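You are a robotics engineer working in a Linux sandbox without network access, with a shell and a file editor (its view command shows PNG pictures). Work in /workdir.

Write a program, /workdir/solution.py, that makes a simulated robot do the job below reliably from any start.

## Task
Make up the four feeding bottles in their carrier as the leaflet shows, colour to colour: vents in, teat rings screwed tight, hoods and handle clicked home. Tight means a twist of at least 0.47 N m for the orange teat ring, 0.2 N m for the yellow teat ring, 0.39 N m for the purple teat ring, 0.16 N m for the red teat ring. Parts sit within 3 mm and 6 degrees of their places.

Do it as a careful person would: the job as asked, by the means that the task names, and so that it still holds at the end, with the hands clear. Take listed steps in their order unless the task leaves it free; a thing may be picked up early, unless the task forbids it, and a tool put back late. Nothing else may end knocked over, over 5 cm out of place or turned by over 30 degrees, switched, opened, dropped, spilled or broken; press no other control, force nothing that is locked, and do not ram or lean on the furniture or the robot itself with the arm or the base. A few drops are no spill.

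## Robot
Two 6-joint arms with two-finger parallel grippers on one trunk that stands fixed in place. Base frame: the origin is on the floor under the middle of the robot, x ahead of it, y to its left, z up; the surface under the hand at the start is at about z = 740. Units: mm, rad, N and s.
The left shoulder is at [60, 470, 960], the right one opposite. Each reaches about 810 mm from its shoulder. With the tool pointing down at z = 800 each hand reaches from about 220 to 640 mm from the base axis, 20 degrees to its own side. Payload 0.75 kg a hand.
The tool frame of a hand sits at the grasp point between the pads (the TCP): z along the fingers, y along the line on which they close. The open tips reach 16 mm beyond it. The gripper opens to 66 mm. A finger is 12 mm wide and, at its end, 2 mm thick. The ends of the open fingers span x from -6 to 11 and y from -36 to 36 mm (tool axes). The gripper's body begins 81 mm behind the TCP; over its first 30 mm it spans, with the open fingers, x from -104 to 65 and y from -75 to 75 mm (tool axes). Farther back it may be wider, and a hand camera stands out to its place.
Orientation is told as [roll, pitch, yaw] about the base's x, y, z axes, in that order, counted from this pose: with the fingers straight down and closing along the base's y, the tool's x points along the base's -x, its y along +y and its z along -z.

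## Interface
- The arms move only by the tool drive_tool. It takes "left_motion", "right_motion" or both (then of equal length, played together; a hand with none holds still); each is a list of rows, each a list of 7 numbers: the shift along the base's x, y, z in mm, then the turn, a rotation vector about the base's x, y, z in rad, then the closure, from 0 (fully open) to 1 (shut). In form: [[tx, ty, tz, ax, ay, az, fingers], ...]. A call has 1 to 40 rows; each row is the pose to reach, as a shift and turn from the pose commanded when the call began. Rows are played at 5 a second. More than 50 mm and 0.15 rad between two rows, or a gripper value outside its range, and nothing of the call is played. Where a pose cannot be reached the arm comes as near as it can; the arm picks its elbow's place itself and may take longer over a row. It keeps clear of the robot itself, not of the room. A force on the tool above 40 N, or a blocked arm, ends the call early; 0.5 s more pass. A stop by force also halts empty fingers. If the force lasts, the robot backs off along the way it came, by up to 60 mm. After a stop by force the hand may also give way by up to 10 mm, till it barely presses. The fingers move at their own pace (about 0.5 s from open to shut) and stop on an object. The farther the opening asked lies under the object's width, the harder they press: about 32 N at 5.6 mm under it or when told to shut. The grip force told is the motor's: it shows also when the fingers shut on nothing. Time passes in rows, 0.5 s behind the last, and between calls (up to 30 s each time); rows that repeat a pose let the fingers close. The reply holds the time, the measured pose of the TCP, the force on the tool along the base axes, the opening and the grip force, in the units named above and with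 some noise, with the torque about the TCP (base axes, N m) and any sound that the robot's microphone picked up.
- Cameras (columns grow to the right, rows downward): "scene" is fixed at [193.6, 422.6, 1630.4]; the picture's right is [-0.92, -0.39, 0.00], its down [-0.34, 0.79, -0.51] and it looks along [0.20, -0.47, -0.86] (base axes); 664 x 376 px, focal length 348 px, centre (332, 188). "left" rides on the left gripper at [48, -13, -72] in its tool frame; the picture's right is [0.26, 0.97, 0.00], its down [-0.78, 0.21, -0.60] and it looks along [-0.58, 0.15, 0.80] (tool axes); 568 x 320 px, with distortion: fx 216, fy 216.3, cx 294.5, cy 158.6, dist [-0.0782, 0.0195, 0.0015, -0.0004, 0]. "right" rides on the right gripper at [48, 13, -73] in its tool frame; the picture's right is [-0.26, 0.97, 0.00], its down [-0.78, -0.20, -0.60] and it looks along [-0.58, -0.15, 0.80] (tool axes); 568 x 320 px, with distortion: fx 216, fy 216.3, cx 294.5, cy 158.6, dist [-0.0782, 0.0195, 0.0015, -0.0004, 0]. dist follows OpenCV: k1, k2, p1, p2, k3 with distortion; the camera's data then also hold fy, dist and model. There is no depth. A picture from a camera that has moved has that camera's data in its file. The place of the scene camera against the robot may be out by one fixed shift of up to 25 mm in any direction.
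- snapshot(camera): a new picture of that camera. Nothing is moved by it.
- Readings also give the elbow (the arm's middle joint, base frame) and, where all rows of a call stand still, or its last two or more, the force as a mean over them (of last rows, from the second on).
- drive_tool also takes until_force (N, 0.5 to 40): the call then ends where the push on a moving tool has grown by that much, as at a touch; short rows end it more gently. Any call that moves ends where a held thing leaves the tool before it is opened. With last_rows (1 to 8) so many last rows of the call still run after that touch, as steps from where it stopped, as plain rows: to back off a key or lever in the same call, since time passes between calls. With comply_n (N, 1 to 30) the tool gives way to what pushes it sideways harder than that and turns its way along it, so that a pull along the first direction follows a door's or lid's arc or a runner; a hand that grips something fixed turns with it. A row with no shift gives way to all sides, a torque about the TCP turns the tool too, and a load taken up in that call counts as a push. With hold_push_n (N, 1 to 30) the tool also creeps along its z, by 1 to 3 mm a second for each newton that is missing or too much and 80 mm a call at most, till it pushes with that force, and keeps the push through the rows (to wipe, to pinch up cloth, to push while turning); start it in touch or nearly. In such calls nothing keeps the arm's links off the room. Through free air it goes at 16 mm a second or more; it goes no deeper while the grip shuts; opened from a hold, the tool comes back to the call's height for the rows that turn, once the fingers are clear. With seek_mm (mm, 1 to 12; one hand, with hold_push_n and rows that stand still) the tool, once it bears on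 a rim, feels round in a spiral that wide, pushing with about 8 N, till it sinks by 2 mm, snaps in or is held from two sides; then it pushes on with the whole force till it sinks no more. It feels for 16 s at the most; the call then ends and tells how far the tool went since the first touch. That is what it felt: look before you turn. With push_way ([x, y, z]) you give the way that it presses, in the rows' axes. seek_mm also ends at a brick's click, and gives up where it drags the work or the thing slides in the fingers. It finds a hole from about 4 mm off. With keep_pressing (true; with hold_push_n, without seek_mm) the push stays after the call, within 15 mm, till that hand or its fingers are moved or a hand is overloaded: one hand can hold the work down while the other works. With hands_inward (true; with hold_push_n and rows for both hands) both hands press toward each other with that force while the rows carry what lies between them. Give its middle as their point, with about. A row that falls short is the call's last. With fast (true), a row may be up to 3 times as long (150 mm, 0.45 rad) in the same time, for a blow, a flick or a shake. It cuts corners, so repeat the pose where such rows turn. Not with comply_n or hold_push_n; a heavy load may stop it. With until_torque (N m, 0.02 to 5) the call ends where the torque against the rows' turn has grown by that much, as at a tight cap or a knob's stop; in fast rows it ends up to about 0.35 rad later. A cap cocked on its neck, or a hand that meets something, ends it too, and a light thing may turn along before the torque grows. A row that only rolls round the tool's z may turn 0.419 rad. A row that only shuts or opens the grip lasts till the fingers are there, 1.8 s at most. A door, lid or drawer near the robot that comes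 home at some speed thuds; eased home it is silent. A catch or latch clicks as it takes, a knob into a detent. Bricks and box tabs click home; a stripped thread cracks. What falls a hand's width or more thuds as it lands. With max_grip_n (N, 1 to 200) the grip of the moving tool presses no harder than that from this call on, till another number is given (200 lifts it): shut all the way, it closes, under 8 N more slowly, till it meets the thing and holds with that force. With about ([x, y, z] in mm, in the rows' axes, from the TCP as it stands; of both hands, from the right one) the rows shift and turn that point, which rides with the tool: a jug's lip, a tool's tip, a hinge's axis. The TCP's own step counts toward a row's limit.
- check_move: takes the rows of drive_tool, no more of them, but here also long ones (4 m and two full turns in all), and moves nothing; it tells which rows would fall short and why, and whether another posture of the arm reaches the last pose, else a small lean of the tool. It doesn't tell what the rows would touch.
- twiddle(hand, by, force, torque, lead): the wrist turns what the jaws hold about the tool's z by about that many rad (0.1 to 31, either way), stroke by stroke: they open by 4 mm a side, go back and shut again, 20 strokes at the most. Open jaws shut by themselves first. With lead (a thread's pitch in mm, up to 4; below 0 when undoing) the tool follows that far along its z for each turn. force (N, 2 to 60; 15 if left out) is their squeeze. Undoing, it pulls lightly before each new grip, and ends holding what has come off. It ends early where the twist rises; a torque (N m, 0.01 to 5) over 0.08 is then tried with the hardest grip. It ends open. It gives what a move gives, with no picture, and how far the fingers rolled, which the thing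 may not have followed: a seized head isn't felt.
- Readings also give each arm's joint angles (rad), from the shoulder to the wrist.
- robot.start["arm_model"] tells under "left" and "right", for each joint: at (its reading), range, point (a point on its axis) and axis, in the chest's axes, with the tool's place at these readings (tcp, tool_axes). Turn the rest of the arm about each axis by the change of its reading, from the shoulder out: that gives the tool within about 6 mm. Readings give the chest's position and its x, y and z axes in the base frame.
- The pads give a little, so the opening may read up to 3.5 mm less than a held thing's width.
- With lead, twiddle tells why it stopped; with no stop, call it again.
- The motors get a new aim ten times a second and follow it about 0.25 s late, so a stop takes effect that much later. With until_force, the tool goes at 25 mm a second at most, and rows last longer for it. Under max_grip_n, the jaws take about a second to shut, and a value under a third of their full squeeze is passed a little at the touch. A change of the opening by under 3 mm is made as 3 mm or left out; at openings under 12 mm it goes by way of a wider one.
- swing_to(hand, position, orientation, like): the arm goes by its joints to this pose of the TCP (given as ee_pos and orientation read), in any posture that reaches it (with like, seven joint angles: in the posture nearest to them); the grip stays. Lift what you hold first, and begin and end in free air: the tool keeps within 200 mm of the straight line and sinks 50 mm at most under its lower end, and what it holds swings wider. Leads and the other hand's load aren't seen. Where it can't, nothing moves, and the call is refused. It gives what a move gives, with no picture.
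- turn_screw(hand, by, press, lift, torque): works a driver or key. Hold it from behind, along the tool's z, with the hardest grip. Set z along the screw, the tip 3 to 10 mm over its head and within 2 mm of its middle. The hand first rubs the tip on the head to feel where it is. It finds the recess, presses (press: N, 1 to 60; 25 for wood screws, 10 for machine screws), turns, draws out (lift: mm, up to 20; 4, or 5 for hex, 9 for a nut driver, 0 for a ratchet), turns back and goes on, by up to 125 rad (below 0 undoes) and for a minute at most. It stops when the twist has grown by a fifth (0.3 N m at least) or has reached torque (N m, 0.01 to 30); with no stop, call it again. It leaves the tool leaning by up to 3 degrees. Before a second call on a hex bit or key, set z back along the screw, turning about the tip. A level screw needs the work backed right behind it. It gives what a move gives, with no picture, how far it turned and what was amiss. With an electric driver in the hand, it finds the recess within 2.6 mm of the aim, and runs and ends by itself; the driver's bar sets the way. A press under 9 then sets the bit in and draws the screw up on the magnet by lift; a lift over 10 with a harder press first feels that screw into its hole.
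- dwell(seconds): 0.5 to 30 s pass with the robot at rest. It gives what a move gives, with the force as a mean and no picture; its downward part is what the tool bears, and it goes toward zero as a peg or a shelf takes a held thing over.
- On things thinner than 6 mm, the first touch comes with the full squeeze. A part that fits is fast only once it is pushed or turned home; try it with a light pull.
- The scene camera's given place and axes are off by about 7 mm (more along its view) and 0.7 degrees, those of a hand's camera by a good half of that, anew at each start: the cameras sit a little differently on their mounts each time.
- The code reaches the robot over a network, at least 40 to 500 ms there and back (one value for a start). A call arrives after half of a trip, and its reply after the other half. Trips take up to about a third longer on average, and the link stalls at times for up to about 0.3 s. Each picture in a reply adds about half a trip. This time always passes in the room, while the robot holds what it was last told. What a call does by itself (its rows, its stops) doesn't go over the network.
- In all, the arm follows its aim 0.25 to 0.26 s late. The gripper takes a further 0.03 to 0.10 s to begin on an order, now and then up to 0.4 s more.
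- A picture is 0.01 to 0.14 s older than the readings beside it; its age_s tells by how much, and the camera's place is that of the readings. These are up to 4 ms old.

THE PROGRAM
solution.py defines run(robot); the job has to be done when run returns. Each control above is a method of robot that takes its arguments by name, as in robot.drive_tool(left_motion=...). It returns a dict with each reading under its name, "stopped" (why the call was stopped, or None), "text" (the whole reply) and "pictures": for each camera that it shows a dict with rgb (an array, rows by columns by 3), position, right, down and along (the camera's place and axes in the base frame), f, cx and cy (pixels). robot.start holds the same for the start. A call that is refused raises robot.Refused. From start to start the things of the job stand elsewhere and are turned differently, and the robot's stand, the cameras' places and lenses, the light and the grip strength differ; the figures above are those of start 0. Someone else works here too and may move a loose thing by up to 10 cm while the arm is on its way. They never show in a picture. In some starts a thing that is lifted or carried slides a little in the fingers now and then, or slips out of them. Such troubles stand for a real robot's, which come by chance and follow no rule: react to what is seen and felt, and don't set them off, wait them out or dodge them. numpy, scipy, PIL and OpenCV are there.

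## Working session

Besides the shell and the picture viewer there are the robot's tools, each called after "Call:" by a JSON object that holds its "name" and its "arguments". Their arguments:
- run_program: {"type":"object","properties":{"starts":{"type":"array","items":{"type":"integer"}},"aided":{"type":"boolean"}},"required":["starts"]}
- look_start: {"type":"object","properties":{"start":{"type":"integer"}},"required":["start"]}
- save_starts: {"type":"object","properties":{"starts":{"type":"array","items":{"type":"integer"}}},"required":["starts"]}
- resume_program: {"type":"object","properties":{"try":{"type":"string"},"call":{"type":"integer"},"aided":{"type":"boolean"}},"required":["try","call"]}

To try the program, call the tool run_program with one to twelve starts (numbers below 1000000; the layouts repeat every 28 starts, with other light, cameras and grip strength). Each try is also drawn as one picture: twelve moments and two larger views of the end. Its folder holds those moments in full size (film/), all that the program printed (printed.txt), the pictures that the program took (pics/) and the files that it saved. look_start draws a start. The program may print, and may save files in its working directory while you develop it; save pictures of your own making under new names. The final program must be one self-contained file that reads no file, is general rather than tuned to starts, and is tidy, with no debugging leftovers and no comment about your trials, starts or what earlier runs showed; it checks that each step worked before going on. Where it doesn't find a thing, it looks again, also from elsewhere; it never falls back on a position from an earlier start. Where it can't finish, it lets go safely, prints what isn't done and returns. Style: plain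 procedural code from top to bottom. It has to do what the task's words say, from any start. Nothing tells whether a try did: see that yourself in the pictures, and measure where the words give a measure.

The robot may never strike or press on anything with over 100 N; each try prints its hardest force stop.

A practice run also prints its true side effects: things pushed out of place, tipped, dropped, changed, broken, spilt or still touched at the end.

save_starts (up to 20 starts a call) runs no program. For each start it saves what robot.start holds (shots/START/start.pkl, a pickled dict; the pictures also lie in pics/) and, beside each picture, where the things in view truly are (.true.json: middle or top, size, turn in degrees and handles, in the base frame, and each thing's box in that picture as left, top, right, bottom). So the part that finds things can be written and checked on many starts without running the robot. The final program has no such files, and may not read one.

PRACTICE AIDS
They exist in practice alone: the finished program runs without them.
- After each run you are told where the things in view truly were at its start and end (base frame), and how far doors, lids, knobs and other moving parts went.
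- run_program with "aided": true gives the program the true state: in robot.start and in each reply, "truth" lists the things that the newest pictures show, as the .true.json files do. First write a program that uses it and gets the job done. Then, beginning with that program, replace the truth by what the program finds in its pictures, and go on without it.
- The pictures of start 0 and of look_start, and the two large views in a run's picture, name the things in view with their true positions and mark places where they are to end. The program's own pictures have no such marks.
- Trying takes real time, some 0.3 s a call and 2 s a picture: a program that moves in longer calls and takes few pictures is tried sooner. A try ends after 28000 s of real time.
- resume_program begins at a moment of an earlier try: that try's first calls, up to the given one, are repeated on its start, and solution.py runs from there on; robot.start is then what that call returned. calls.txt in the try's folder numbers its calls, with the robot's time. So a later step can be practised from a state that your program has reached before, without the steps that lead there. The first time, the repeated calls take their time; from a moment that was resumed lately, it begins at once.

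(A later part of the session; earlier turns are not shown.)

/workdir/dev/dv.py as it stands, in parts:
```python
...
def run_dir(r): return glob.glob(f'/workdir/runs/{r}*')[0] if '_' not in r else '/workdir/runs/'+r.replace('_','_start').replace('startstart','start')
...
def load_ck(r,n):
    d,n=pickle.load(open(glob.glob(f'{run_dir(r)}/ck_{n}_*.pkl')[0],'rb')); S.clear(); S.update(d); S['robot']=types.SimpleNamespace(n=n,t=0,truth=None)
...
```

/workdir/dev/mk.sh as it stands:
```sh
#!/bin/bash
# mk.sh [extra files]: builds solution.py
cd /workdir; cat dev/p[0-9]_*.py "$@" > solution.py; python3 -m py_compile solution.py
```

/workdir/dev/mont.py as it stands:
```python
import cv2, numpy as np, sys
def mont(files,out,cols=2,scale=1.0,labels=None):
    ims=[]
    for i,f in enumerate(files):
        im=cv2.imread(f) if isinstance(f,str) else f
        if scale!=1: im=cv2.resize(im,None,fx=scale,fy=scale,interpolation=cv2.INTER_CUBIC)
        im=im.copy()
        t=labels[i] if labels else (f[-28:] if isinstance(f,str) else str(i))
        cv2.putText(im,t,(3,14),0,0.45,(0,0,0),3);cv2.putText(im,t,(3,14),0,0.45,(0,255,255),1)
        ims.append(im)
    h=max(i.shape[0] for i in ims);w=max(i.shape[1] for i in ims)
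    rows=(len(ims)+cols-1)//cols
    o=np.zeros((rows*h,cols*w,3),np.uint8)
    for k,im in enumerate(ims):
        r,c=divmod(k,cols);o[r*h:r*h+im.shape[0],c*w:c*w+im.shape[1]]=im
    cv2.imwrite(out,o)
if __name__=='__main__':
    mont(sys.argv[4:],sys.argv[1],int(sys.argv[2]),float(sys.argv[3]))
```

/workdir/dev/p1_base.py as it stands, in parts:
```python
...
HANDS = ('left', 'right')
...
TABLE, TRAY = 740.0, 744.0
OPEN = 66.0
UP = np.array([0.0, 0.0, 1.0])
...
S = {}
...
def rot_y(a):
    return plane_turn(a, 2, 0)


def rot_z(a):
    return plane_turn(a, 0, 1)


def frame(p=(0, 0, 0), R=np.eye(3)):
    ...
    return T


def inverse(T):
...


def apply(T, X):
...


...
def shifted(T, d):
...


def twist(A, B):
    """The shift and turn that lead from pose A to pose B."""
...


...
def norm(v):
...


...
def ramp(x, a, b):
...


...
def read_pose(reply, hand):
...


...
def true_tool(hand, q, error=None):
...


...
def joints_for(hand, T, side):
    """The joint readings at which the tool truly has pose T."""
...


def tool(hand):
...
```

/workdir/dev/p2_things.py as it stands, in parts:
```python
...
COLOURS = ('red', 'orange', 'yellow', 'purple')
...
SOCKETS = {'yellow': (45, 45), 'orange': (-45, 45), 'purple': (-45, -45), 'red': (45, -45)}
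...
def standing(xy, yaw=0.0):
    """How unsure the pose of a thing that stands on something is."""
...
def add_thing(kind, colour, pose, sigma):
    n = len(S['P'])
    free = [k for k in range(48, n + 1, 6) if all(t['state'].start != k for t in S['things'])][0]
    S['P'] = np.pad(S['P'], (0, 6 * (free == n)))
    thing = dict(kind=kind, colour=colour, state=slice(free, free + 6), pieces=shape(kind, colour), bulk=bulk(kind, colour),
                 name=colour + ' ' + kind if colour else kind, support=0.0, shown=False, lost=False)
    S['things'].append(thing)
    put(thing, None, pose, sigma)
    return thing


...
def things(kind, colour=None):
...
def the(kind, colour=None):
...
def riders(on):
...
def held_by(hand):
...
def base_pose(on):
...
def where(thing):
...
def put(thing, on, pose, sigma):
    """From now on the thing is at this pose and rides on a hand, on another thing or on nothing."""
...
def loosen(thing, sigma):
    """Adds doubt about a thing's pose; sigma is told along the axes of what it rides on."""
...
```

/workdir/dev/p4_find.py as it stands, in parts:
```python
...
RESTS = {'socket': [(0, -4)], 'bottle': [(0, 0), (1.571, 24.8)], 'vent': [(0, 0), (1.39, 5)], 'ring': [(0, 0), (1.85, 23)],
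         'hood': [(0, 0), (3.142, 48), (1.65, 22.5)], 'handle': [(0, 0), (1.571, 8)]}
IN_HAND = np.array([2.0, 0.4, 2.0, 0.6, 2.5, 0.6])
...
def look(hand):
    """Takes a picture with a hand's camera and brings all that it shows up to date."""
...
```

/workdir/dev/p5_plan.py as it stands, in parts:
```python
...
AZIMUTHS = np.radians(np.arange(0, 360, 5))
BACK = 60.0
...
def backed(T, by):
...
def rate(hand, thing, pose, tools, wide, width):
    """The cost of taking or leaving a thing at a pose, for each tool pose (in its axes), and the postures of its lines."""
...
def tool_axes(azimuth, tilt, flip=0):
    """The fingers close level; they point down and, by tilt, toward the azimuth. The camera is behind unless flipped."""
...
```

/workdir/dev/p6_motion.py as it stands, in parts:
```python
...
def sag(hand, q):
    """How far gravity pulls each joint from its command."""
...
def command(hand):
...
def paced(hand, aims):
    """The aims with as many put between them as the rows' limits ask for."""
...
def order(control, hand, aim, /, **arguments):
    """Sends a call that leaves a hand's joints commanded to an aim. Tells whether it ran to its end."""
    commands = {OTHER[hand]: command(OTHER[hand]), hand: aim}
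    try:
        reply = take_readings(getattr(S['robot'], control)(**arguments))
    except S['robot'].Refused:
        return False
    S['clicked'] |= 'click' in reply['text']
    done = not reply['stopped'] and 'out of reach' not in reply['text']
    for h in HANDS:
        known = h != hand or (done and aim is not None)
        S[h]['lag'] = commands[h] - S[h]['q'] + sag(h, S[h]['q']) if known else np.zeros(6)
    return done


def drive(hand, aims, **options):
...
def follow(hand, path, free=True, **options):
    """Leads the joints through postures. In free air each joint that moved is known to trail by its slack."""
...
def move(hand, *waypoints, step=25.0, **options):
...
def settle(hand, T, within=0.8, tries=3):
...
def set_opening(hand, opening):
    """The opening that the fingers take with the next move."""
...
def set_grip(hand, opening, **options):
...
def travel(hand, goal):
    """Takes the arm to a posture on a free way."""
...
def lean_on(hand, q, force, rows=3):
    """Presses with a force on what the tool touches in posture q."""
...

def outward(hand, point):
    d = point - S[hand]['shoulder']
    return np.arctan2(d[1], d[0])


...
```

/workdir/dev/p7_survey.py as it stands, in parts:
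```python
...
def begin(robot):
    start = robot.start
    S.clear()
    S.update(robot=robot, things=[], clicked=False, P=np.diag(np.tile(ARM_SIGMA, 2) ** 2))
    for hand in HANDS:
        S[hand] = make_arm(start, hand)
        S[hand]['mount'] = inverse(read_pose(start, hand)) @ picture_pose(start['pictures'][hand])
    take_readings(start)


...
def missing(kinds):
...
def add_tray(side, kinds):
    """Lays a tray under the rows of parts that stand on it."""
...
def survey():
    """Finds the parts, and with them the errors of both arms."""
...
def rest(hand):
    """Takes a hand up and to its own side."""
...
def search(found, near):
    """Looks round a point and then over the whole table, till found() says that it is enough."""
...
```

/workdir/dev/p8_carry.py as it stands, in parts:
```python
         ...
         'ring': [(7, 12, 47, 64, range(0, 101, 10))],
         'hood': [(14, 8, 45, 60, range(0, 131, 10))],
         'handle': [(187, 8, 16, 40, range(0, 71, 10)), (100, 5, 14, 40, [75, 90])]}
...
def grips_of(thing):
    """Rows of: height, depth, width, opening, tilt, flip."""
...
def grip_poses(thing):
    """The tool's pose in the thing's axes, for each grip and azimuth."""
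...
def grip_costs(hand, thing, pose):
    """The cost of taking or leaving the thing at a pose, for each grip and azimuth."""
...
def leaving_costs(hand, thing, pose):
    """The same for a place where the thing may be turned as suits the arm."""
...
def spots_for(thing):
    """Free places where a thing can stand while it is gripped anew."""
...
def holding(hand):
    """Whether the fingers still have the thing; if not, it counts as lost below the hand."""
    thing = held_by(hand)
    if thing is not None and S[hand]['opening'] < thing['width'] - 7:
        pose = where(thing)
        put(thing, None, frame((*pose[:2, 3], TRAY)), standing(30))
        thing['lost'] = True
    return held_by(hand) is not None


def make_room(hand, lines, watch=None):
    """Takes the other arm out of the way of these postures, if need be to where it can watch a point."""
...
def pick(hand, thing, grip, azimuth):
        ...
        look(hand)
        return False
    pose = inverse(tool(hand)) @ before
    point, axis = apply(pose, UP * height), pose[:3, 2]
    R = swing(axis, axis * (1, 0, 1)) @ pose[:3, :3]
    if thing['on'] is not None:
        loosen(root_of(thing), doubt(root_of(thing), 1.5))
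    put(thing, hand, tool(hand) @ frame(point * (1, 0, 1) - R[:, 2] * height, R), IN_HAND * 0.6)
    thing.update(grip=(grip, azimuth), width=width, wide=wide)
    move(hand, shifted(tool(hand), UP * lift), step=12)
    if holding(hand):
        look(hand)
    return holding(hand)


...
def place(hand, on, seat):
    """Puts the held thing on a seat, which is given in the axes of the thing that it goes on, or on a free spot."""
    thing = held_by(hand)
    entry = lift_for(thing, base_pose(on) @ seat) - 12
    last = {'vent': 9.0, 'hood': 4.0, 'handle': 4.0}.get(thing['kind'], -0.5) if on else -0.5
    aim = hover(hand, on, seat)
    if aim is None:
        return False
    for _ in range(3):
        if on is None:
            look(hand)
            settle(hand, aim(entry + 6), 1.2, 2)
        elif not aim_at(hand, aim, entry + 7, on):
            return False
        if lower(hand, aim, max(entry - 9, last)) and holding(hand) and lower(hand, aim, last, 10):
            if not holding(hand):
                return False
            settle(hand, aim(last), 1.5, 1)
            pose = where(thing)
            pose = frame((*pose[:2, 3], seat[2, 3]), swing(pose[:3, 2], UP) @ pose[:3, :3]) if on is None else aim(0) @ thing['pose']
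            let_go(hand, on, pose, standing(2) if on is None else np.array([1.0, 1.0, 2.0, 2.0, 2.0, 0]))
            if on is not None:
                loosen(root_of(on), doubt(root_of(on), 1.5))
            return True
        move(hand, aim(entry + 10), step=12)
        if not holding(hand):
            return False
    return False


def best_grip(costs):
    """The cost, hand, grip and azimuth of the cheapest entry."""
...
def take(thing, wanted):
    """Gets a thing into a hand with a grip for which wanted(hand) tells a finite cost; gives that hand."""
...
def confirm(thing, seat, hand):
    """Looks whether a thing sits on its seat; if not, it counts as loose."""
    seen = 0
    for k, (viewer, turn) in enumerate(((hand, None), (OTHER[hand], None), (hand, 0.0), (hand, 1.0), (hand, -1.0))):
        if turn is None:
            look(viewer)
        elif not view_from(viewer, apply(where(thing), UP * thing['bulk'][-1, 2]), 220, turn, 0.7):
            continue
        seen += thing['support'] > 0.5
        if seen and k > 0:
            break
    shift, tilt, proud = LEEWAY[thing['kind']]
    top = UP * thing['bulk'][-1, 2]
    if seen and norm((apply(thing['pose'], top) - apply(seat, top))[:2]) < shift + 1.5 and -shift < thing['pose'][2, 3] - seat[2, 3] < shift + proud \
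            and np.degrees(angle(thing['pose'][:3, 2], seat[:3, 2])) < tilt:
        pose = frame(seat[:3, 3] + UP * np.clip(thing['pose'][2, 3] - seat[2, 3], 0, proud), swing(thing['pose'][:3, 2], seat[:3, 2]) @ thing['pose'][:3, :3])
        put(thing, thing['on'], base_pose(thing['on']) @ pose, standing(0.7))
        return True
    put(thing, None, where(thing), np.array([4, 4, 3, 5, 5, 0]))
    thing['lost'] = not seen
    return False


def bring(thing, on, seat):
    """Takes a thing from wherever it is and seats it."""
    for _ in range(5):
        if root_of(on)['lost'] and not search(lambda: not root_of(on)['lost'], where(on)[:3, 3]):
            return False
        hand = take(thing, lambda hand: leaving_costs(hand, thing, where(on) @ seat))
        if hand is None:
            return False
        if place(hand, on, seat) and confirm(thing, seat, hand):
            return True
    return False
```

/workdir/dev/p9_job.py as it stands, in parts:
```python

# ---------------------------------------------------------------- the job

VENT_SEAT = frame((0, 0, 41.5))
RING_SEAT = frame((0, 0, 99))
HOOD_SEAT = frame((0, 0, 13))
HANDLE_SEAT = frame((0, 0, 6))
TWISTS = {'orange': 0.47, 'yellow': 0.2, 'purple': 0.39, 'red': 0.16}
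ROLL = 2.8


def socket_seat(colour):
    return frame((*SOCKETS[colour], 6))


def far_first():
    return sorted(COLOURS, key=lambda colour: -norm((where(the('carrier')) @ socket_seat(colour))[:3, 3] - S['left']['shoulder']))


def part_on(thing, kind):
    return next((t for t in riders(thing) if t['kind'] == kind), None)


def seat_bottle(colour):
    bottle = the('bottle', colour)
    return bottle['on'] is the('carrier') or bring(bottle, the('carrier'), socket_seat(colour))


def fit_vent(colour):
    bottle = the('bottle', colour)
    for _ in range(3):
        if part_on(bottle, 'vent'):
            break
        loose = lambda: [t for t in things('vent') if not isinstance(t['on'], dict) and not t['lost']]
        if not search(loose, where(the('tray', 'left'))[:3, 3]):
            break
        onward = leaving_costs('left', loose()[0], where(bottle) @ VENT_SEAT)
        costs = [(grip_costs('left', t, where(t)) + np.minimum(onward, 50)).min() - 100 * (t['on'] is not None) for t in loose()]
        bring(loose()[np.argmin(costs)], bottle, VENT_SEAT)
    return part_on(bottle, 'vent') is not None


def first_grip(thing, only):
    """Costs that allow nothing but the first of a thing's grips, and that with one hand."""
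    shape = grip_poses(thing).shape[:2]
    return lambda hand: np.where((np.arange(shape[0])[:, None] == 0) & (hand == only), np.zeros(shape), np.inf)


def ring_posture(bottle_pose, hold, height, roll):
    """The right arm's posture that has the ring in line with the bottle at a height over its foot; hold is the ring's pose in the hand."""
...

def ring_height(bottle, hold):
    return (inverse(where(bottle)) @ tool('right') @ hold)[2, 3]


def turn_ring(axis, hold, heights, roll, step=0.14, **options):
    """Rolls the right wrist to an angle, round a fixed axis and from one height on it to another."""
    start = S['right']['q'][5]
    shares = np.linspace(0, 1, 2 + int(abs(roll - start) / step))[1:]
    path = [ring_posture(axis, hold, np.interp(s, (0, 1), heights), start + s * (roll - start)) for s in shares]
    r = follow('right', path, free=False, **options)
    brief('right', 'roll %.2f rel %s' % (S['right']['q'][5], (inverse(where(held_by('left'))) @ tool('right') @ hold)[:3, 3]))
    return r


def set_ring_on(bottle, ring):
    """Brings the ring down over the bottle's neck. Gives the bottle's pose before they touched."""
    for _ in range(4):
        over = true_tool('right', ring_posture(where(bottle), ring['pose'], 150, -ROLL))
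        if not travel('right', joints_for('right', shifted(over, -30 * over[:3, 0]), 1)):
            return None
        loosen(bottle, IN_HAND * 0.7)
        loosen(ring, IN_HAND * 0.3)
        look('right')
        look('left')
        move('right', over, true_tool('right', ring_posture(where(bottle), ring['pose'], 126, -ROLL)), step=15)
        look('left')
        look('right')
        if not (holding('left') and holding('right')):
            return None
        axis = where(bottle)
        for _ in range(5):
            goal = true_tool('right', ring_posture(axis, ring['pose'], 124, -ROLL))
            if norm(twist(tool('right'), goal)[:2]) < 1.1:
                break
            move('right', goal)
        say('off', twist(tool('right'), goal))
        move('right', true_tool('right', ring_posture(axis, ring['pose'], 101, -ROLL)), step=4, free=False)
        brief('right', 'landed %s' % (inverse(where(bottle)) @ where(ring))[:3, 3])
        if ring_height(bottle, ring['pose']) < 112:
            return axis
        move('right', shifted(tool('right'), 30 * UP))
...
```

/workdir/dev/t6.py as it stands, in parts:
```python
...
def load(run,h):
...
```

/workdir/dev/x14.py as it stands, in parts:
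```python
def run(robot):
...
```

```bash
cd /workdir; cp -r dev /tmp/dev_bak4; python3 - <<'EOF'
import re
def sub(f,a,b,n=1):
    s=open(f).read(); assert s.count(a)>=1,(f,a); open(f,'w').write(s.replace(a,b) if n==0 else s.replace(a,b,n))
sub('dev/p2_things.py',"support=0.0, shown=False, lost=False)","support=0.0, shown=False, lost=False, home=False)")
sub('dev/p6_motion.py',"S['clicked'] |= 'click' in reply['text']","S['snapped'] |= any(sound in reply['text'].partition('heard:')[2] for sound in ('snap', 'click'))")
sub('dev/p7_survey.py',"clicked=False","snapped=False")
sub('dev/p6_motion.py','''def outward(hand, point):''','''def push_home(hand, T):
    """Presses down ever harder with the tool at this pose, until something is heard to snap in."""
    q = joints_for(hand, T, S[hand]['q'][4])
    for force in (10, 18, 24, 29, 34, 38):
        if S['snapped'] or not lean_on(hand, q, -force * UP):
            break
    lean_on(hand, q, 0 * UP)
    return S['snapped']


def outward(hand, point):''')
sub('dev/p8_carry.py',"'hood': [(14, 8, 45, 60,","'hood': [(14, 8, 43, 60,")
sub('dev/p8_carry.py','''        thing['lost'] = True
    return held_by(hand) is not None''','''        thing['lost'] = True
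        if not any(t['kind'] == 'ring' and t['home'] for t in riders(thing)):
            for part in riders(thing):
                part['home'] = False
    return held_by(hand) is not None''')
sub('dev/p8_carry.py',"thing.update(grip=(grip, azimuth), width=width, wide=wide)","thing.update(grip=(grip, azimuth), width=width, wide=wide, home=False)")
sub('dev/p8_carry.py','''    if aim is None:
        return False
    for _ in range(3):
        if on is None:''','''    if aim is None:
        return False
    S['snapped'] = False
    for _ in range(3):
        if on is None:''')
sub('dev/p8_carry.py','''            settle(hand, aim(last), 1.5, 1)
''','''            settle(hand, aim(last), 1.5, 1)
            if on is not None and thing['kind'] in ('hood', 'handle'):
                thing['home'] = push_home(hand, aim(1))
''')
sub('dev/p8_carry.py',"'hood': 4.0, 'handle': 4.0}","'hood': 4.0, 'handle': 3.0}")
sub('dev/p8_carry.py','''        put(thing, thing['on'], base_pose(thing['on']) @ pose, standing(0.7))
        return True
    put(thing, None, where(thing), np.array([4, 4, 3, 5, 5, 0]))
    thing['lost'] = not seen
    return False
''','''        put(thing, thing['on'], base_pose(thing['on']) @ pose, standing(0.7))
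        thing['home'] |= thing['kind'] in ('bottle', 'vent')
        return True
    put(thing, None, where(thing), np.array([4, 4, 3, 5, 5, 0]))
    thing.update(lost=not seen, home=False)
    return False


def put_down(hand):
    """Stands what a hand holds on a free spot."""
    if holding(hand):
        thing = held_by(hand)
        for spot in sorted(spots_for(thing), key=lambda spot: leaving_costs(hand, thing, spot)[thing['grip']])[:3]:
            if holding(hand) and place(hand, None, spot):
                look(hand)
    return held_by(hand) is None
''')
s=open('dev/p9_job.py').read()
station=s[s.index('def first_grip'):s.index('def ring_height')]
new='''

# ---------------------------------------------------------------- screwing a ring on

RING_SEAT = frame((0, 0, 99))
TWISTS = {'orange': 0.47, 'yellow': 0.2, 'purple': 0.39, 'red': 0.16}
ROLL = 2.8


'''+station+'''def ring_height(bottle, hold):
    return (inverse(where(bottle)) @ tool('right') @ hold)[2, 3]


def felt_twist():
    """The torque against tightening, the wrist's own friction included."""
    return -float(read_pose(S['reply'], 'right')[:3, 2] @ S['reply']['right_torque'])


def turn_ring(axis, hold, heights, roll, **options):
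    """Rolls the right wrist to an angle, round a fixed axis and from one height on it to another."""
    start = S['right']['q'][5]
    shares = np.linspace(0, 1, 2 + int(abs(roll - start) / 0.14))[1:]
    path = [ring_posture(axis, hold, np.interp(s, (0, 1), heights), start + s * (roll - start)) for s in shares]
    return follow('right', path, free=False, **options)


def land_ring(bottle, ring):
    """Brings the ring down over the bottle's neck. Gives the bottle's pose before they touched."""
    def over(pose, height):
        return true_tool('right', ring_posture(pose, ring['pose'], height, -ROLL))

    above = over(where(bottle), 150)
    if not travel('right', joints_for('right', shifted(above, -30 * above[:3, 0]), 1)):
        return None
    loosen(bottle, IN_HAND * 0.7)
    loosen(ring, IN_HAND * 0.3)
    look('right')
    look('left')
    move('right', over(where(bottle), 150), over(where(bottle), 126), step=15)
    look('left')
    look('right')
    if not (holding('left') and holding('right')):
        return None
    axis = where(bottle)
    for _ in range(5):
        if norm(twist(tool('right'), over(axis, 124))[:2]) < 1.1:
            break
        move('right', over(axis, 124))
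    move('right', over(axis, 101), step=4, free=False)
    if ring_height(bottle, ring['pose']) < 112:
        return axis
    move('right', shifted(tool('right'), 30 * UP))
    return None


def release_ring(bottle, ring, axis, hold):
    """Lets go of the ring on the bottle and finds both anew."""
    height = ring_height(bottle, hold)
    moved = (tool('right') @ hold)[:3, 3] - apply(where(bottle), UP * height)
    put(bottle, 'left', shifted(where(bottle), moved * ramp(norm(moved), 2, 5)), IN_HAND * (1 + norm(moved) / 8))
    lean_on('right', ring_posture(axis, hold, height, S['right']['q'][5]), np.zeros(3), 1)
    set_grip('right', OPEN, max_grip_n=200)
    put(ring, bottle, where(bottle) @ (RING_SEAT if ring['home'] else frame(UP * height)), np.array([0.3, 0.3, 1.5, 1.0, 1.0, 0]))
    look('right')
    look('left')


def start_thread(bottle, ring):
    """Sets the ring on and gives it its first turn; takes it off again if it binds. Gives the torque of the free run."""
    axis, hold, frictions = land_ring(bottle, ring), ring['pose'], []
    if axis is None:
        return None
    for roll in np.linspace(-ROLL, ROLL, 4)[1:]:
        if not turn_ring(axis, hold, (96, 96), roll, until_torque=0.25):
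            turn_ring(axis, hold, (104, 112), -ROLL, until_torque=0.5)
            move('right', shifted(tool('right'), 35 * UP), step=5, until_force=12)
            if holding('right') and ring_height(bottle, hold) > 120:
                return None
            break
        frictions.append(felt_twist())
    release_ring(bottle, ring, axis, hold)
    return float(np.median(frictions + [0.12]))


def tighten(needed):
    """Twists the ring on in ever smaller steps. Tells whether it took the needed torque."""
    goal, felt = 1.15 * needed[0] + 0.06 + needed[1], [needed[1]]
    drive('right', [command('right')] * 3, max_grip_n=200)
    while S['right']['q'][5] < ROLL + 0.15 and min(felt[-2:]) < goal:
        step = np.clip((goal - felt[-1]) / (6 * needed[0]), 0.03, 0.15)
        if not drive('right', [command('right') + (0, 0, 0, 0, 0, step)] * 3):
            return False
        felt.append(felt_twist())
        if len(felt) > 8 and max(felt[-5:]) < max(felt[:-5]) + 0.02 and max(felt) > needed[1] + 0.2:
            return sorted(felt)[-2] > sum(needed) + 0.03
    return min(felt[-2:]) >= goal


def run_down(bottle, ring, friction):
    """One more stroke: runs the ring down in a light grip and, once it sits, tightens it in a hard one."""
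    hold = inverse(grip_poses(ring)[0, 0])
    drive('right', [np.r_[command('right')[:5], -ROLL]])
    look('right')
    axis, height = where(bottle), ring['pose'][2, 3]
    settle('right', true_tool('right', ring_posture(axis, hold, height - 3, -ROLL)), 1.5)
    set_grip('right', 0, max_grip_n=8)
    hold = hold @ frame(UP * 3)
    if S['right']['opening'] > 42 and not turn_ring(axis, hold, (height - 3, height - 6), ROLL - 0.5, until_torque=0.07):
        ring['home'] = tighten((TWISTS[ring['colour']], friction))
    return axis, hold


def screw_ring(colour):
    bottle, ring = the('bottle', colour), the('ring', colour)
    for attempt in range(4):
        parts = [(bottle, 'left')] + [(ring, 'right')] * (ring['on'] is not bottle)
        if not all(take(part, first_grip(part, hand)) for part, hand in parts):
            return False
        hold = ring['pose'] if ring['on'] == 'right' else inverse(grip_poses(ring)[0, 0])
        left = S['left']['q'] if attempt and holding('left') and False else station(bottle, hold)
        if left is None or not (make_room('left', left[None]) and travel('left', left)):
            return False
        if ring['on'] is bottle:
            friction = 0.14 if travel('right', ring_posture(where(bottle), hold, 150, -ROLL)) else None
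        else:
            friction = start_thread(bottle, ring)
        if friction is not None and holding('left'):
            break
    else:
        return False
    for _ in range(4):
        axis, hold = run_down(bottle, ring, friction)
        if ring['home'] and hand_over(bottle, ring, axis, hold):
            return True
        release_ring(bottle, ring, axis, hold)
        if ring['home'] or not holding('left'):
            break
    move('right', backed(tool('right'), 75))
    rest('right')
    return ring['home']
'''
open('dev/p9_ring.py','w').write(new)
EOF
echo
```

```text
(no output)
```

```bash
cd /workdir; python3 - <<'EOF'
s=open('dev/p9_ring.py').read()
head=s[:s.index('def start_thread')]
open('dev/p9_ring.py','w').write(head+'''def start_thread(bottle, ring):
    """Sets the ring on and gives it its first turn; takes it off again if it binds."""
    axis, hold = land_ring(bottle, ring), ring['pose']
    if axis is None:
        return False
    for roll in np.linspace(-ROLL, ROLL, 4)[1:]:
        if not turn_ring(axis, hold, (96, 96), roll, until_torque=0.25):
            turn_ring(axis, hold, (104, 112), -ROLL, until_torque=0.5)
            move('right', shifted(tool('right'), 35 * UP), step=5, until_force=12)
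            if ring_height(bottle, hold) > 120 or not holding('right'):
                return False
            break
        S['frictions'].append(felt_twist())
    release_ring(bottle, ring, axis, hold)
    return holding('left')


def tighten(needed):
    """Twists the ring on in ever smaller steps, till it takes the needed torque with some to spare or the grip slips."""
    friction = np.median(S['frictions'])
    goal, felt = 1.15 * needed + 0.06, [0.0]
    drive('right', [command('right')] * 3, max_grip_n=200)
    while min(felt[-2:]) < goal:
        step = np.clip((goal - felt[-1]) / (5 * needed), 0.025, 0.15)
        if S['right']['q'][5] > ROLL + 0.15 or not drive('right', [command('right') + (0, 0, 0, 0, 0, step)] * 3):
            return False
        felt.append(felt_twist() - friction)
        if len(felt) > 6 and 0.25 < max(felt[:-5]) > max(felt[-5:]) - 0.02:
            return sorted(felt)[-2] > needed + 0.03
    return True


def run_down(bottle, ring):
    """One more stroke: runs the ring down in a light grip and, once it sits, tightens it in a hard one."""
    hold, height = inverse(grip_poses(ring)[0, 0]), ring['pose'][2, 3] - 3
    drive('right', [np.r_[command('right')[:5], -ROLL]])
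    look('right')
    axis = where(bottle)
    settle('right', true_tool('right', ring_posture(axis, hold, height, -ROLL)), 1.5)
    set_grip('right', 0, max_grip_n=8)
    hold = hold @ frame(UP * 3)
    if S['right']['opening'] > 42 and not turn_ring(axis, hold, (height, height - 3), ROLL - 0.6, until_torque=0.07):
        ring['home'] = tighten(TWISTS[ring['colour']])
    if ring['home'] and suits_right_hand(bottle):
        hand_over(bottle, ring, hold)
    else:
        release_ring(bottle, ring, axis, hold)


def suits_right_hand(bottle):
    seat = where(the('carrier')) @ socket_seat(bottle['colour'])
    return leaving_costs('right', bottle, seat)[1, 0] + 1 < leaving_costs('left', bottle, seat)[0, 0]


def hand_over(bottle, ring, hold):
    """The left hand lets go and leaves the bottle to the right one, which has it by the ring."""
    drive('right', [S['right']['q'] - sag('right', S['right']['q'])] * 2)
    set_grip('left', OPEN)
    put(bottle, 'right', tool('right') @ hold @ inverse(RING_SEAT), IN_HAND * 1.5)
    put(ring, bottle, where(bottle) @ RING_SEAT, standing(0.5))
    bottle.update(grip=(1, 0), width=47, wide=OPEN)
    look('left')
    move('left', backed(tool('left'), BACK + 20))
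    look('left')


def hold_out(bottle, ring):
    """Takes the bottle with the left hand and the ring with the right one, and holds the bottle ready."""
    parts = [(bottle, 'left')] + [(ring, 'right')] * (ring['on'] is not bottle)
    if not all(take(part, first_grip(part, hand)) for part, hand in parts):
        return False
    left = station(bottle, ring['pose'] if ring['on'] == 'right' else inverse(grip_poses(ring)[0, 0]))
    return left is not None and make_room('left', left[None]) and travel('left', left) and holding('left')


def screw_ring(ring):
    bottle = the('bottle', ring['colour'])
    for _ in range(4):
        if not (part_on(bottle, 'vent')['home'] and hold_out(bottle, ring)):
            return False
        if ring['on'] is bottle:
            above = ring_posture(where(bottle), inverse(grip_poses(ring)[0, 0]), 150, -ROLL)
            if travel('right', above):
                break
        elif start_thread(bottle, ring):
            break
    else:
        return False
    for _ in range(4):
        if holding('left') and not ring['home']:
            run_down(bottle, ring)
    if held_by('right') is None:
        move('right', backed(tool('right'), 75))
    return ring['home']
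''')
open('dev/p9_z.py','w').write('''

# ---------------------------------------------------------------- the job

VENT_SEAT = frame((0, 0, 41.5))
HOOD_SEAT = frame((0, 0, 14))
HANDLE_SEAT = frame((0, 0, 8))


def socket_seat(colour):
    return frame((*SOCKETS[colour], 6))


def part_on(thing, kind):
    return next((t for t in riders(thing) if t['kind'] == kind), None)


def seat_bottle(bottle):
    return bring(bottle, the('carrier'), socket_seat(bottle['colour']))


def loose_vents():
    return [t for t in things('vent') if not isinstance(t['on'], dict) and not t['lost']]


def fit_vent(bottle):
    if part_on(bottle, 'vent') and confirm(part_on(bottle, 'vent'), VENT_SEAT, 'left'):
        return True
    if not search(loose_vents, where(the('tray', 'left'))[:3, 3]):
        return False
    onward = np.minimum(leaving_costs('left', loose_vents()[0], where(bottle) @ VENT_SEAT), 50)
    vent = min(loose_vents(), key=lambda t: np.minimum(grip_costs('left', t, where(t)) + onward, 100).min() + t['misses'])
    vent['misses'] += 3
    return bring(vent, bottle, VENT_SEAT)


def press(thing, height):
    """Presses on a thing's top with the shut fingertips until it snaps in."""
    azimuth, tilt, flip = (a.ravel() for a in np.meshgrid(AZIMUTHS[::2], np.radians(np.arange(0, 61, 10)), (0, 1)))
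    R = tool_axes(azimuth, tilt, flip)
    corner = np.where(tilt == 0, 3.4, np.where(flip, -1.6, 8.4))
    tools = frame(UP * height - corner[:, None] * R[..., 0] - 16.3 * R[..., 2], R)
    options = {hand: rate(hand, thing, where(thing), shifted(tools, 4 * UP), 0, 0) for hand in HANDS}
    cost, hand, k = best_grip({hand: cost + 2 * tilt + 0.2 * np.abs(q[:, 0] - S[hand]['q']).sum(1) for hand, (cost, q) in options.items()})
    lines = options[hand][1][k]
    if not (np.isfinite(cost) and make_room(hand, lines[[0, 3]]) and travel(hand, lines[2])):
        return False
    look(hand)
    set_opening(hand, 0)
    settle(hand, shifted(where(thing) @ tools[k], 8 * UP), 1.0)
    S['snapped'] = False
    thing['home'] = push_home(hand, where(thing) @ tools[k])
    move(hand, shifted(tool(hand), 15 * UP), backed(shifted(tool(hand), 15 * UP), 45))
    set_grip(hand, OPEN)
    loosen(thing, np.array([0.5, 0.5, 2.0, 1.0, 1.0, 0]))
    return hand


def click_on(thing, on, seat, height):
    """Seats a thing that snaps in, and presses on it if it has not done so in the grip."""
    if thing['on'] is not on and not bring(thing, on, seat):
        return False
    hand = not thing['home'] and press(thing, height)
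    return (not hand or confirm(thing, seat, hand)) and thing['home']


def click_hood(hood):
    return click_on(hood, the('ring', hood['colour']), HOOD_SEAT, 48)


def click_handle(handle):
    return click_on(handle, the('carrier'), HANDLE_SEAT, 194)


def far_first(kind, hand):
    carrier = where(the('carrier'))
    return sorted(things(kind), key=lambda t: -norm((carrier @ socket_seat(t['colour']))[:3, 3] - S[hand]['shoulder']))


def open_steps():
    """What is still to do, in the leaflet's order: a description, the step and the thing that it is about."""
    bottles = far_first('bottle', 'left')
    steps = [('%s is not in its socket', seat_bottle, t) for t in bottles if not t['home']]
    steps += [('%s has no vent', fit_vent, t) for t in bottles if not (part_on(t, 'vent') and part_on(t, 'vent')['home'])]
    steps += [('%s is not screwed tight', screw_ring, t) for t in far_first('ring', 'left') if not t['home']]
    steps += [('%s is not clicked home', click_hood, t) for t in far_first('hood', 'right') if not t['home']]
    return steps + [('%s is not clicked home', click_handle, t) for t in things('handle') if not t['home']]


def work():
    failures = []
    for _ in range(60):
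        if not open_steps():
            break
        words, step, thing = open_steps()[0]
        if not (all(put_down(hand) for hand in HANDS if held_by(hand) is not thing) and step(thing)):
            failures.append(words % thing['name'])
            if failures.count(failures[-1]) > 3:
                break


def run(robot):
    begin(robot)
    if not survey():
        print('Nothing is done. Not found:', ', '.join(missing(set(RESTS))))
        return
    work()
    for hand in HANDS:
        put_down(hand)
        rest(hand)
    for words, _, thing in open_steps():
        print('Not done: the', words % thing['name'])
''')
def sub(f,a,b,n=1):
    s=open(f).read(); assert s.count(a)>=1,(f,a); open(f,'w').write(s.replace(a,b) if n==0 else s.replace(a,b,n))
sub('dev/p2_things.py',"lost=False, home=False)","lost=False, home=False, misses=0)")
sub('dev/p7_survey.py',"snapped=False,","snapped=False, frictions=[0.12],")
EOF
rm dev/p9_job.py; ls dev/p*; dev/mk.sh; python3 - <<'EOF'
import json,glob
for s in (0,3,22):
    d={}
    for c in ('scene','left','right'):
        for t in json.load(open(f'/workdir/shots/{s}/pics/000_{c}.true.json'))['things']: d[(t['name'],tuple(t['centre']))]=t
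    print(s,len(d),[ (k[0],k[1],t['yaw'],t['tilt']) for k,t in d.items() if 'vent' in k[0] or 'handle' in k[0] or 'tray' in k[0] or 'hood' in k[0]])
EOF
```

```text
dev/p1_base.py
dev/p2_things.py
dev/p3_vision.py
dev/p4_find.py
dev/p5_plan.py
dev/p6_motion.py
dev/p7_survey.py
dev/p8_carry.py
dev/p9_ring.py
dev/p9_z.py
0 16 [('vent tube', (339.0, 330.0, 759.0), 15.0, 86), ('vent tube', (420.0, 248.0, 755.0), -165.0, 79), ('vent tube', (354.0, 238.0, 755.0), 27.0, 80), ('vent tube', (393.0, 125.0, 781.0), 98.0, 0), ('orange hood', (481.0, -411.0, 768.0), 105.0, 0), ('yellow hood', (464.0, -348.0, 768.0), 105.0, 0), ('purple hood', (447.0, -284.0, 768.0), 105.0, 0)]
3 16 [('vent tube', (386.0, 426.0, 757.0), -169.0, 89), ('vent tube', (378.0, 322.0, 781.0), 89.0, 0), ('vent tube', (379.0, 283.0, 755.0), -81.0, 79), ('vent tube', (375.0, 190.0, 781.0), 89.0, 0), ('orange hood', (465.0, -381.0, 768.0), 83.0, 0), ('yellow hood', (473.0, -316.0, 768.0), 83.0, 0), ('purple hood', (481.0, -250.0, 768.0), 83.0, 0)]
22 16 [('vent tube', (396.0, 494.0, 781.0), 92.0, 0), ('vent tube', (464.0, 402.0, 755.0), -156.0, 80), ('vent tube', (396.0, 376.0, 755.0), 90.0, 80), ('vent tube', (402.0, 296.0, 781.0), 92.0, 0), ('orange hood', (463.0, -244.0, 768.0), 81.0, 0), ('yellow hood', (473.0, -178.0, 768.0), 81.0, 0), ('purple hood', (483.0, -113.0, 768.0), 81.0, 0)]
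```

```bash
cd /workdir; cat > dev/t32.py <<'EOF'
exec(open('/workdir/dev/dv.py').read())
import re
for r in ('020_25','020_0','020_22','024_3'):
    n=min(int(re.findall(r'ck_(\d+)_',f)[0]) for f in glob.glob(run_dir(r)+'/ck_*.pkl'))
    load_ck(r,n); s=r.split('_')[1]
    T={t['name']:t for t in json.load(open(f'/workdir/shots/{s}/pics/000_scene.true.json'))['things']}
    yaw=lambda t:np.degrees(np.arctan2(where(t)[1,0],where(t)[0,0]))
    print(r,'carrier',yaw(the('carrier')),T['bottle carrier']['yaw'],'tray',yaw(the('tray','right')),'handle',yaw(the('handle')),apply(inverse(where(the('tray','right'))),where(the('handle'))[:3,3]), 'desk',np.degrees(np.arctan2(S['desk'][1,0],S['desk'][0,0])))
    for v in things('vent'): print('   ',apply(where(v),(0,0,37)),np.degrees(np.arctan2(where(v)[1,2],where(v)[0,2])))
    print('   ',[(t['centre'],t['yaw'],t['tilt']) for t in json.load(open(f'/workdir/shots/{s}/pics/000_scene.true.json'))['things'] if 'vent' in t['name']])
EOF
python3 dev/t32.py
```

```text
020_25 carrier -82.8222589530029 -82.0 tray -0.5260749524646833 handle 88.89368864100923 [82.33 -0.55 -0.83] desk -0.6303711352205082
    [340.51 207.33 755.29] 80.31179411579016
    [409.48 314.49 755.37] 168.18884873090954
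    [371.98 154.23 780.98] -76.15672726117066
    [418.06 360.2  754.93] -44.38268081541131
    [([413.0, 363.0, 755.0], 44.0, 80), ([404.0, 318.0, 755.0], -90.0, 79), ([337.0, 211.0, 755.0], 165.0, 80), ([368.0, 159.0, 781.0], 83.0, 0)]
020_0 carrier 92.62023331949305 93.0 tray 14.892547369044756 handle 105.8865671819504 [80.97  0.22 -0.93] desk 2.514311719440421
    [347.57 329.91 757.19] -75.90612212028225
    [361.59 236.66 754.78] -61.52843652167677
    [399.54 122.28 780.84] -117.94548724250085
    [428.62 246.19 753.79] 99.22640872104415
    [([339.0, 330.0, 759.0], 15.0, 86), ([420.0, 248.0, 755.0], -165.0, 79), ([354.0, 238.0, 755.0], 27.0, 80), ([393.0, 125.0, 781.0], 98.0, 0)]
020_22 carrier -88.98587410767738 -89.0 tray -8.774190632294674 handle 80.69201751961651 [81.49 -0.97 -0.47] desk 2.841894960961682
    [399.96 492.1  781.12] -81.49962948781017
    [405.97 292.74 781.04] -60.63599943198479
    [399.39 373.3  755.02] 6.2715632947039595
    [468.97 399.38 754.16] 98.74928782468903
    [([396.0, 494.0, 781.0], 92.0, 0), ([464.0, 402.0, 755.0], -156.0, 80), ([396.0, 376.0, 755.0], 90.0, 80), ([402.0, 296.0, 781.0], 92.0, 0)]
024_3 carrier 173.04012331108885 173.0 tray -7.170012469611502 handle 82.39708283625944 [81.43 -0.52 -0.84] desk 4.767785253868291
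    [378.07 282.72 755.06] 160.90916910239412
    [373.73 188.54 780.95] 138.9448064731279
    [377.12 321.06 780.98] 164.12907110392095
    [([386.0, 426.0, 757.0], -169.0, 89), ([378.0, 322.0, 781.0], 89.0, 0), ([379.0, 283.0, 755.0], -81.0, 79), ([375.0, 190.0, 781.0], 89.0, 0)]
```

```bash
cd /workdir; cat > dev/dry.py <<'EOF'
# kinematic dry run of the whole job on true layouts: python3 dry.py [-v] starts...
exec(open('/workdir/dev/dv.py').read())
V='-v' in sys.argv; N={}; EV=[]
def cnt(k,n=1): N[k]=N.get(k,0)+n
def layout(s):
    st=pickle.load(open(f'/workdir/shots/{s}/start.pkl','rb')); begin(types.SimpleNamespace(start=st)); S['reply']['stopped']=None
    for t in json.load(open(f'/workdir/shots/{s}/pics/000_scene.true.json'))['things']:
        n=t['name']; c=n.split()[0]; p=np.array(t['centre']); yaw=np.radians(t['yaw'])
        k='carrier' if 'carrier' in n else 'bottle' if 'banded' in n else 'ring' if 'ring' in n else 'hood' if 'hood' in n else 'vent' if 'vent' in n else None
        if k is None: continue
        if t['tilt']>10: R=rot_z(yaw-np.pi/2)@rot_y(np.radians(t['tilt'])); T=frame(p-37*R[:,2],R)
        else: T=frame((*p[:2],TABLE if k=='carrier' else TRAY),rot_z(yaw))
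        add_thing(k,c if c in COLOURS else None,T,np.zeros(6))
    for c in COLOURS:
        if not the('hood',c): o=things('hood')[0]['colour']; add_thing('hood',c,shifted(where(the('ring',c)),where(the('hood',o))[:3,3]-where(the('ring',o))[:3,3]),np.zeros(6))
    trays=[where(add_tray('left',('bottle',))),where(add_tray('right',('ring','hood')))]
    add_thing('handle',None,trays[1]@frame((82,0,0),rot_z(np.pi/2)),np.zeros(6))
    across=trays[0][:3,3]-trays[1][:3,3]
    S['desk']=frame((*where(the('carrier'))[:2,3],TRAY),rot_z(np.arctan2(-across[0],across[1])+0.05))
def look(hand):
    cnt('look'); cnt('t',.3)
    for t in S['things']: t['support']=1.; t['shown']=True
def drive(hand,aims,**o):
    cnt('call'); cnt('t',1+.2*len(paced(hand,aims))); S[hand]['q']=aims[-1]+sag(hand,aims[-1]); S[hand]['lag']=np.zeros(6); fingers(hand); return not(o.get('until_torque')==.07)
def follow(hand,path,free=True,**o):
    r=drive(hand,[q-sag(hand,q) for q in path+path[-1:]],**o); S[hand]['q']=np.array(path[-1]) if r else np.array(path[len(path)//2]); return r
def swing_wrist(hand,q): cnt('swing'); cnt('t',3); S[hand]['q']=q; return True
def fingers(hand):
    o=OPEN*(1-S[hand]['closure']); P=tool(hand)[:3,3]
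    if held_by(hand): o=max(o,held_by(hand)['width']-1.5)
    elif o==0 and TARGET[0]: o=TARGET[0]-1.5
    S[hand]['opening']=o
TARGET=[47]
def lean_on(hand,q,f,rows=3): cnt('t',1.7); cnt('call'); S[hand]['q']=q; S['snapped']|=bool(f[2]<-20); return True
def felt_twist(): return .12
def tighten(n): cnt('t',10); return True
def wrapf(name,pre=None):
    f=globals()[name]
    def g(*a,**k):
        if pre: pre(*a)
        r=f(*a,**k)
        if r is False or r is None: cnt('F'+name); ev('!'+name+'('+','.join(x['name'] if isinstance(x,dict) else x for x in a if isinstance(x,(dict,str)))+')')
        return r
    globals()[name]=g
def ev(s):
    EV.append(s)
    if V: print(s,flush=True)
def tag(t): return (t['colour'] or '')[:1]+t['kind'][:2].title()
def pre_pick(hand,t,g,a):
    G=grips_of(t)[g]; TARGET[0]=G[2]; cnt('pick'); c=grip_costs(hand,t,where(t))[g,a]; ev('%s:%s%d/%d%s%s'%(tag(t),hand[0],G[0],round(np.degrees(G[4])),'f'*int(G[5]),'<%.0f>'%c if c>5 else ''))
wrapf('pick',pre_pick); wrapf('place',lambda h,on,s:ev('~') if on is None else None)
for n in('take','route','station','land_ring','make_room','confirm','put_down','screw_ring','move'): wrapf(n)
_h=hand_over
def hand_over(*a): ev('HO'); _h(*a)
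_r=run_down
def run_down(*a): TARGET[0]=47; _r(*a)
if __name__=='__main__':
  for s in [int(a) for a in sys.argv[1:] if a[0]!='-']:
    N.clear(); EV.clear(); t0=time.time(); layout(s); work(); [rest(h) for h in HANDS]
    print('==',s,'OK' if not open_steps() else 'OPEN %d'%len(open_steps()),{k:round(v) for k,v in N.items()},'cpu %.0f'%(time.time()-t0)); print('   ',' '.join(EV)[:900],flush=True)
EOF
cd dev; timeout 500 python3 dry.py 25 0 & timeout 500 python3 dry.py 22 3; wait
```

```text
== 25 OPEN 10 {'pick': 7, 'call': 82, 't': 196, 'look': 50, 'swing': 2, 'Ftake': 4} cpu 25
    yBo:l106/40 rBo:l106/30 oBo:l106/20 pBo:l106/10 Ve:l73/40 Ve:l73/80<7> Ve:l73/70<8> !take(vent) !take(vent) !take(vent) !take(vent)
== 22 OPEN 8 {'pick': 14, 'call': 183, 't': 493, 'look': 103, 'swing': 8, 'Froute': 20, 'Fplace': 20} cpu 80
    yBo:l106/30 oBo:l106/20 rBo:l106/10 pBo:l106/0 Ve:l73/40f Ve:l73/20 Ve:l73/80 Ve:l73/100 yBo:l106/30 ~ yBo:l74/88 yRi:r7/0 ~ yBo:l106/30 oBo:l74/88 oRi:r7/0 !route(left) !place(left,carrier) !route(left) !place(left,carrier) !route(left) !place(left,carrier) !route(left) !place(left,carrier) !route(left) !place(left,carrier) !route(left) !place(left,carrier) !route(left) !place(left,carrier) !route(left) !place(left,carrier) !route(left) !place(left,carrier) !route(left) !place(left,carrier) !route(left) !place(left,carrier) !route(left) !place(left,carrier) !route(left) !place(left,carrier) !route(left) !place(left,carrier) !route(left) !place(left,carrier) !route(left) !place(left,carrier) !route(left) !place(left,carrier) !route(left) !place(left,carrier) !route(left) !place(left,carrier) !route(left) !place(left,carrier)
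== 0 OPEN 7 {'pick': 18, 'call': 240, 't': 651, 'look': 134, 'swing': 8, 'Froute': 20, 'Fplace': 20} cpu 64
    pBo:l106/60f oBo:l106/40 rBo:l106/40 yBo:l106/20 Ve:l73/60 Ve:r73/40 Ve:l73/50f Ve:l73/80 pBo:r106/50 ~ pBo:l74/88 pRi:r7/0 ~ pBo:r106/50 oBo:l106/40 ~ oBo:l74/88 oRi:r7/0 ~ oBo:l106/40 rBo:l74/88 rRi:r7/0 !route(left) !place(left,carrier) !route(left) !place(left,carrier) !route(left) !place(left,carrier) !route(left) !place(left,carrier) !route(left) !place(left,carrier) !route(left) !place(left,carrier) !route(left) !place(left,carrier) !route(left) !place(left,carrier) !route(left) !place(left,carrier) !route(left) !place(left,carrier) !route(left) !place(left,carrier) !route(left) !place(left,carrier) !route(left) !place(left,carrier) !route(left) !place(left,carrier) !route(left) !place(left,carrier) !route(left) !place(left,carrier) !route(left) !place(left,carrier) !route(left) !place(left,carrier) !route(left) !place(left,carrier) !route(left) !place(left,carrier)
== 3 OPEN 8 {'pick': 15, 'call': 193, 't': 506, 'look': 108, 'swing': 8, 'Froute': 32, 'Fplace': 32, 'Ftake': 4} cpu 222
    oBo:l106/30 yBo:l106/10 pBo:l106/10 rBo:l106/0 Ve:l73/30 Ve:l73/20 Ve:l73/80 Ve:l73/100 oBo:l106/30 ~ oBo:l74/88 oRi:r7/0 ~ oBo:l106/30 yBo:l106/10 ~ yBo:l74/88 yRi:r7/0 ~ !route(left) !place(left) ~ !route(left) !place(left) ~ !route(left) !place(left) ~ !route(left) !place(left) ~ !route(left) !place(left) ~ !route(left) !place(left) ~ !route(left) !place(left) ~ !route(left) !place(left) !take(yellow bottle) ~ !route(left) !place(left) ~ !route(left) !place(left) ~ !route(left) !place(left) ~ !route(left) !place(left) ~ !route(left) !place(left) ~ !route(left) !place(left) ~ !route(left) !place(left) ~ !route(left) !place(left) !take(yellow bottle) ~ !route(left) !place(left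) ~ !route(left) !place(left) ~ !route(left) !place(left) ~ !route(left) !place(left) ~ !route(left) !place(left) ~ !route(left) !place(left) ~ !route(left) !place(left) ~ !route(left) !place(left) !take(yellow bot
```

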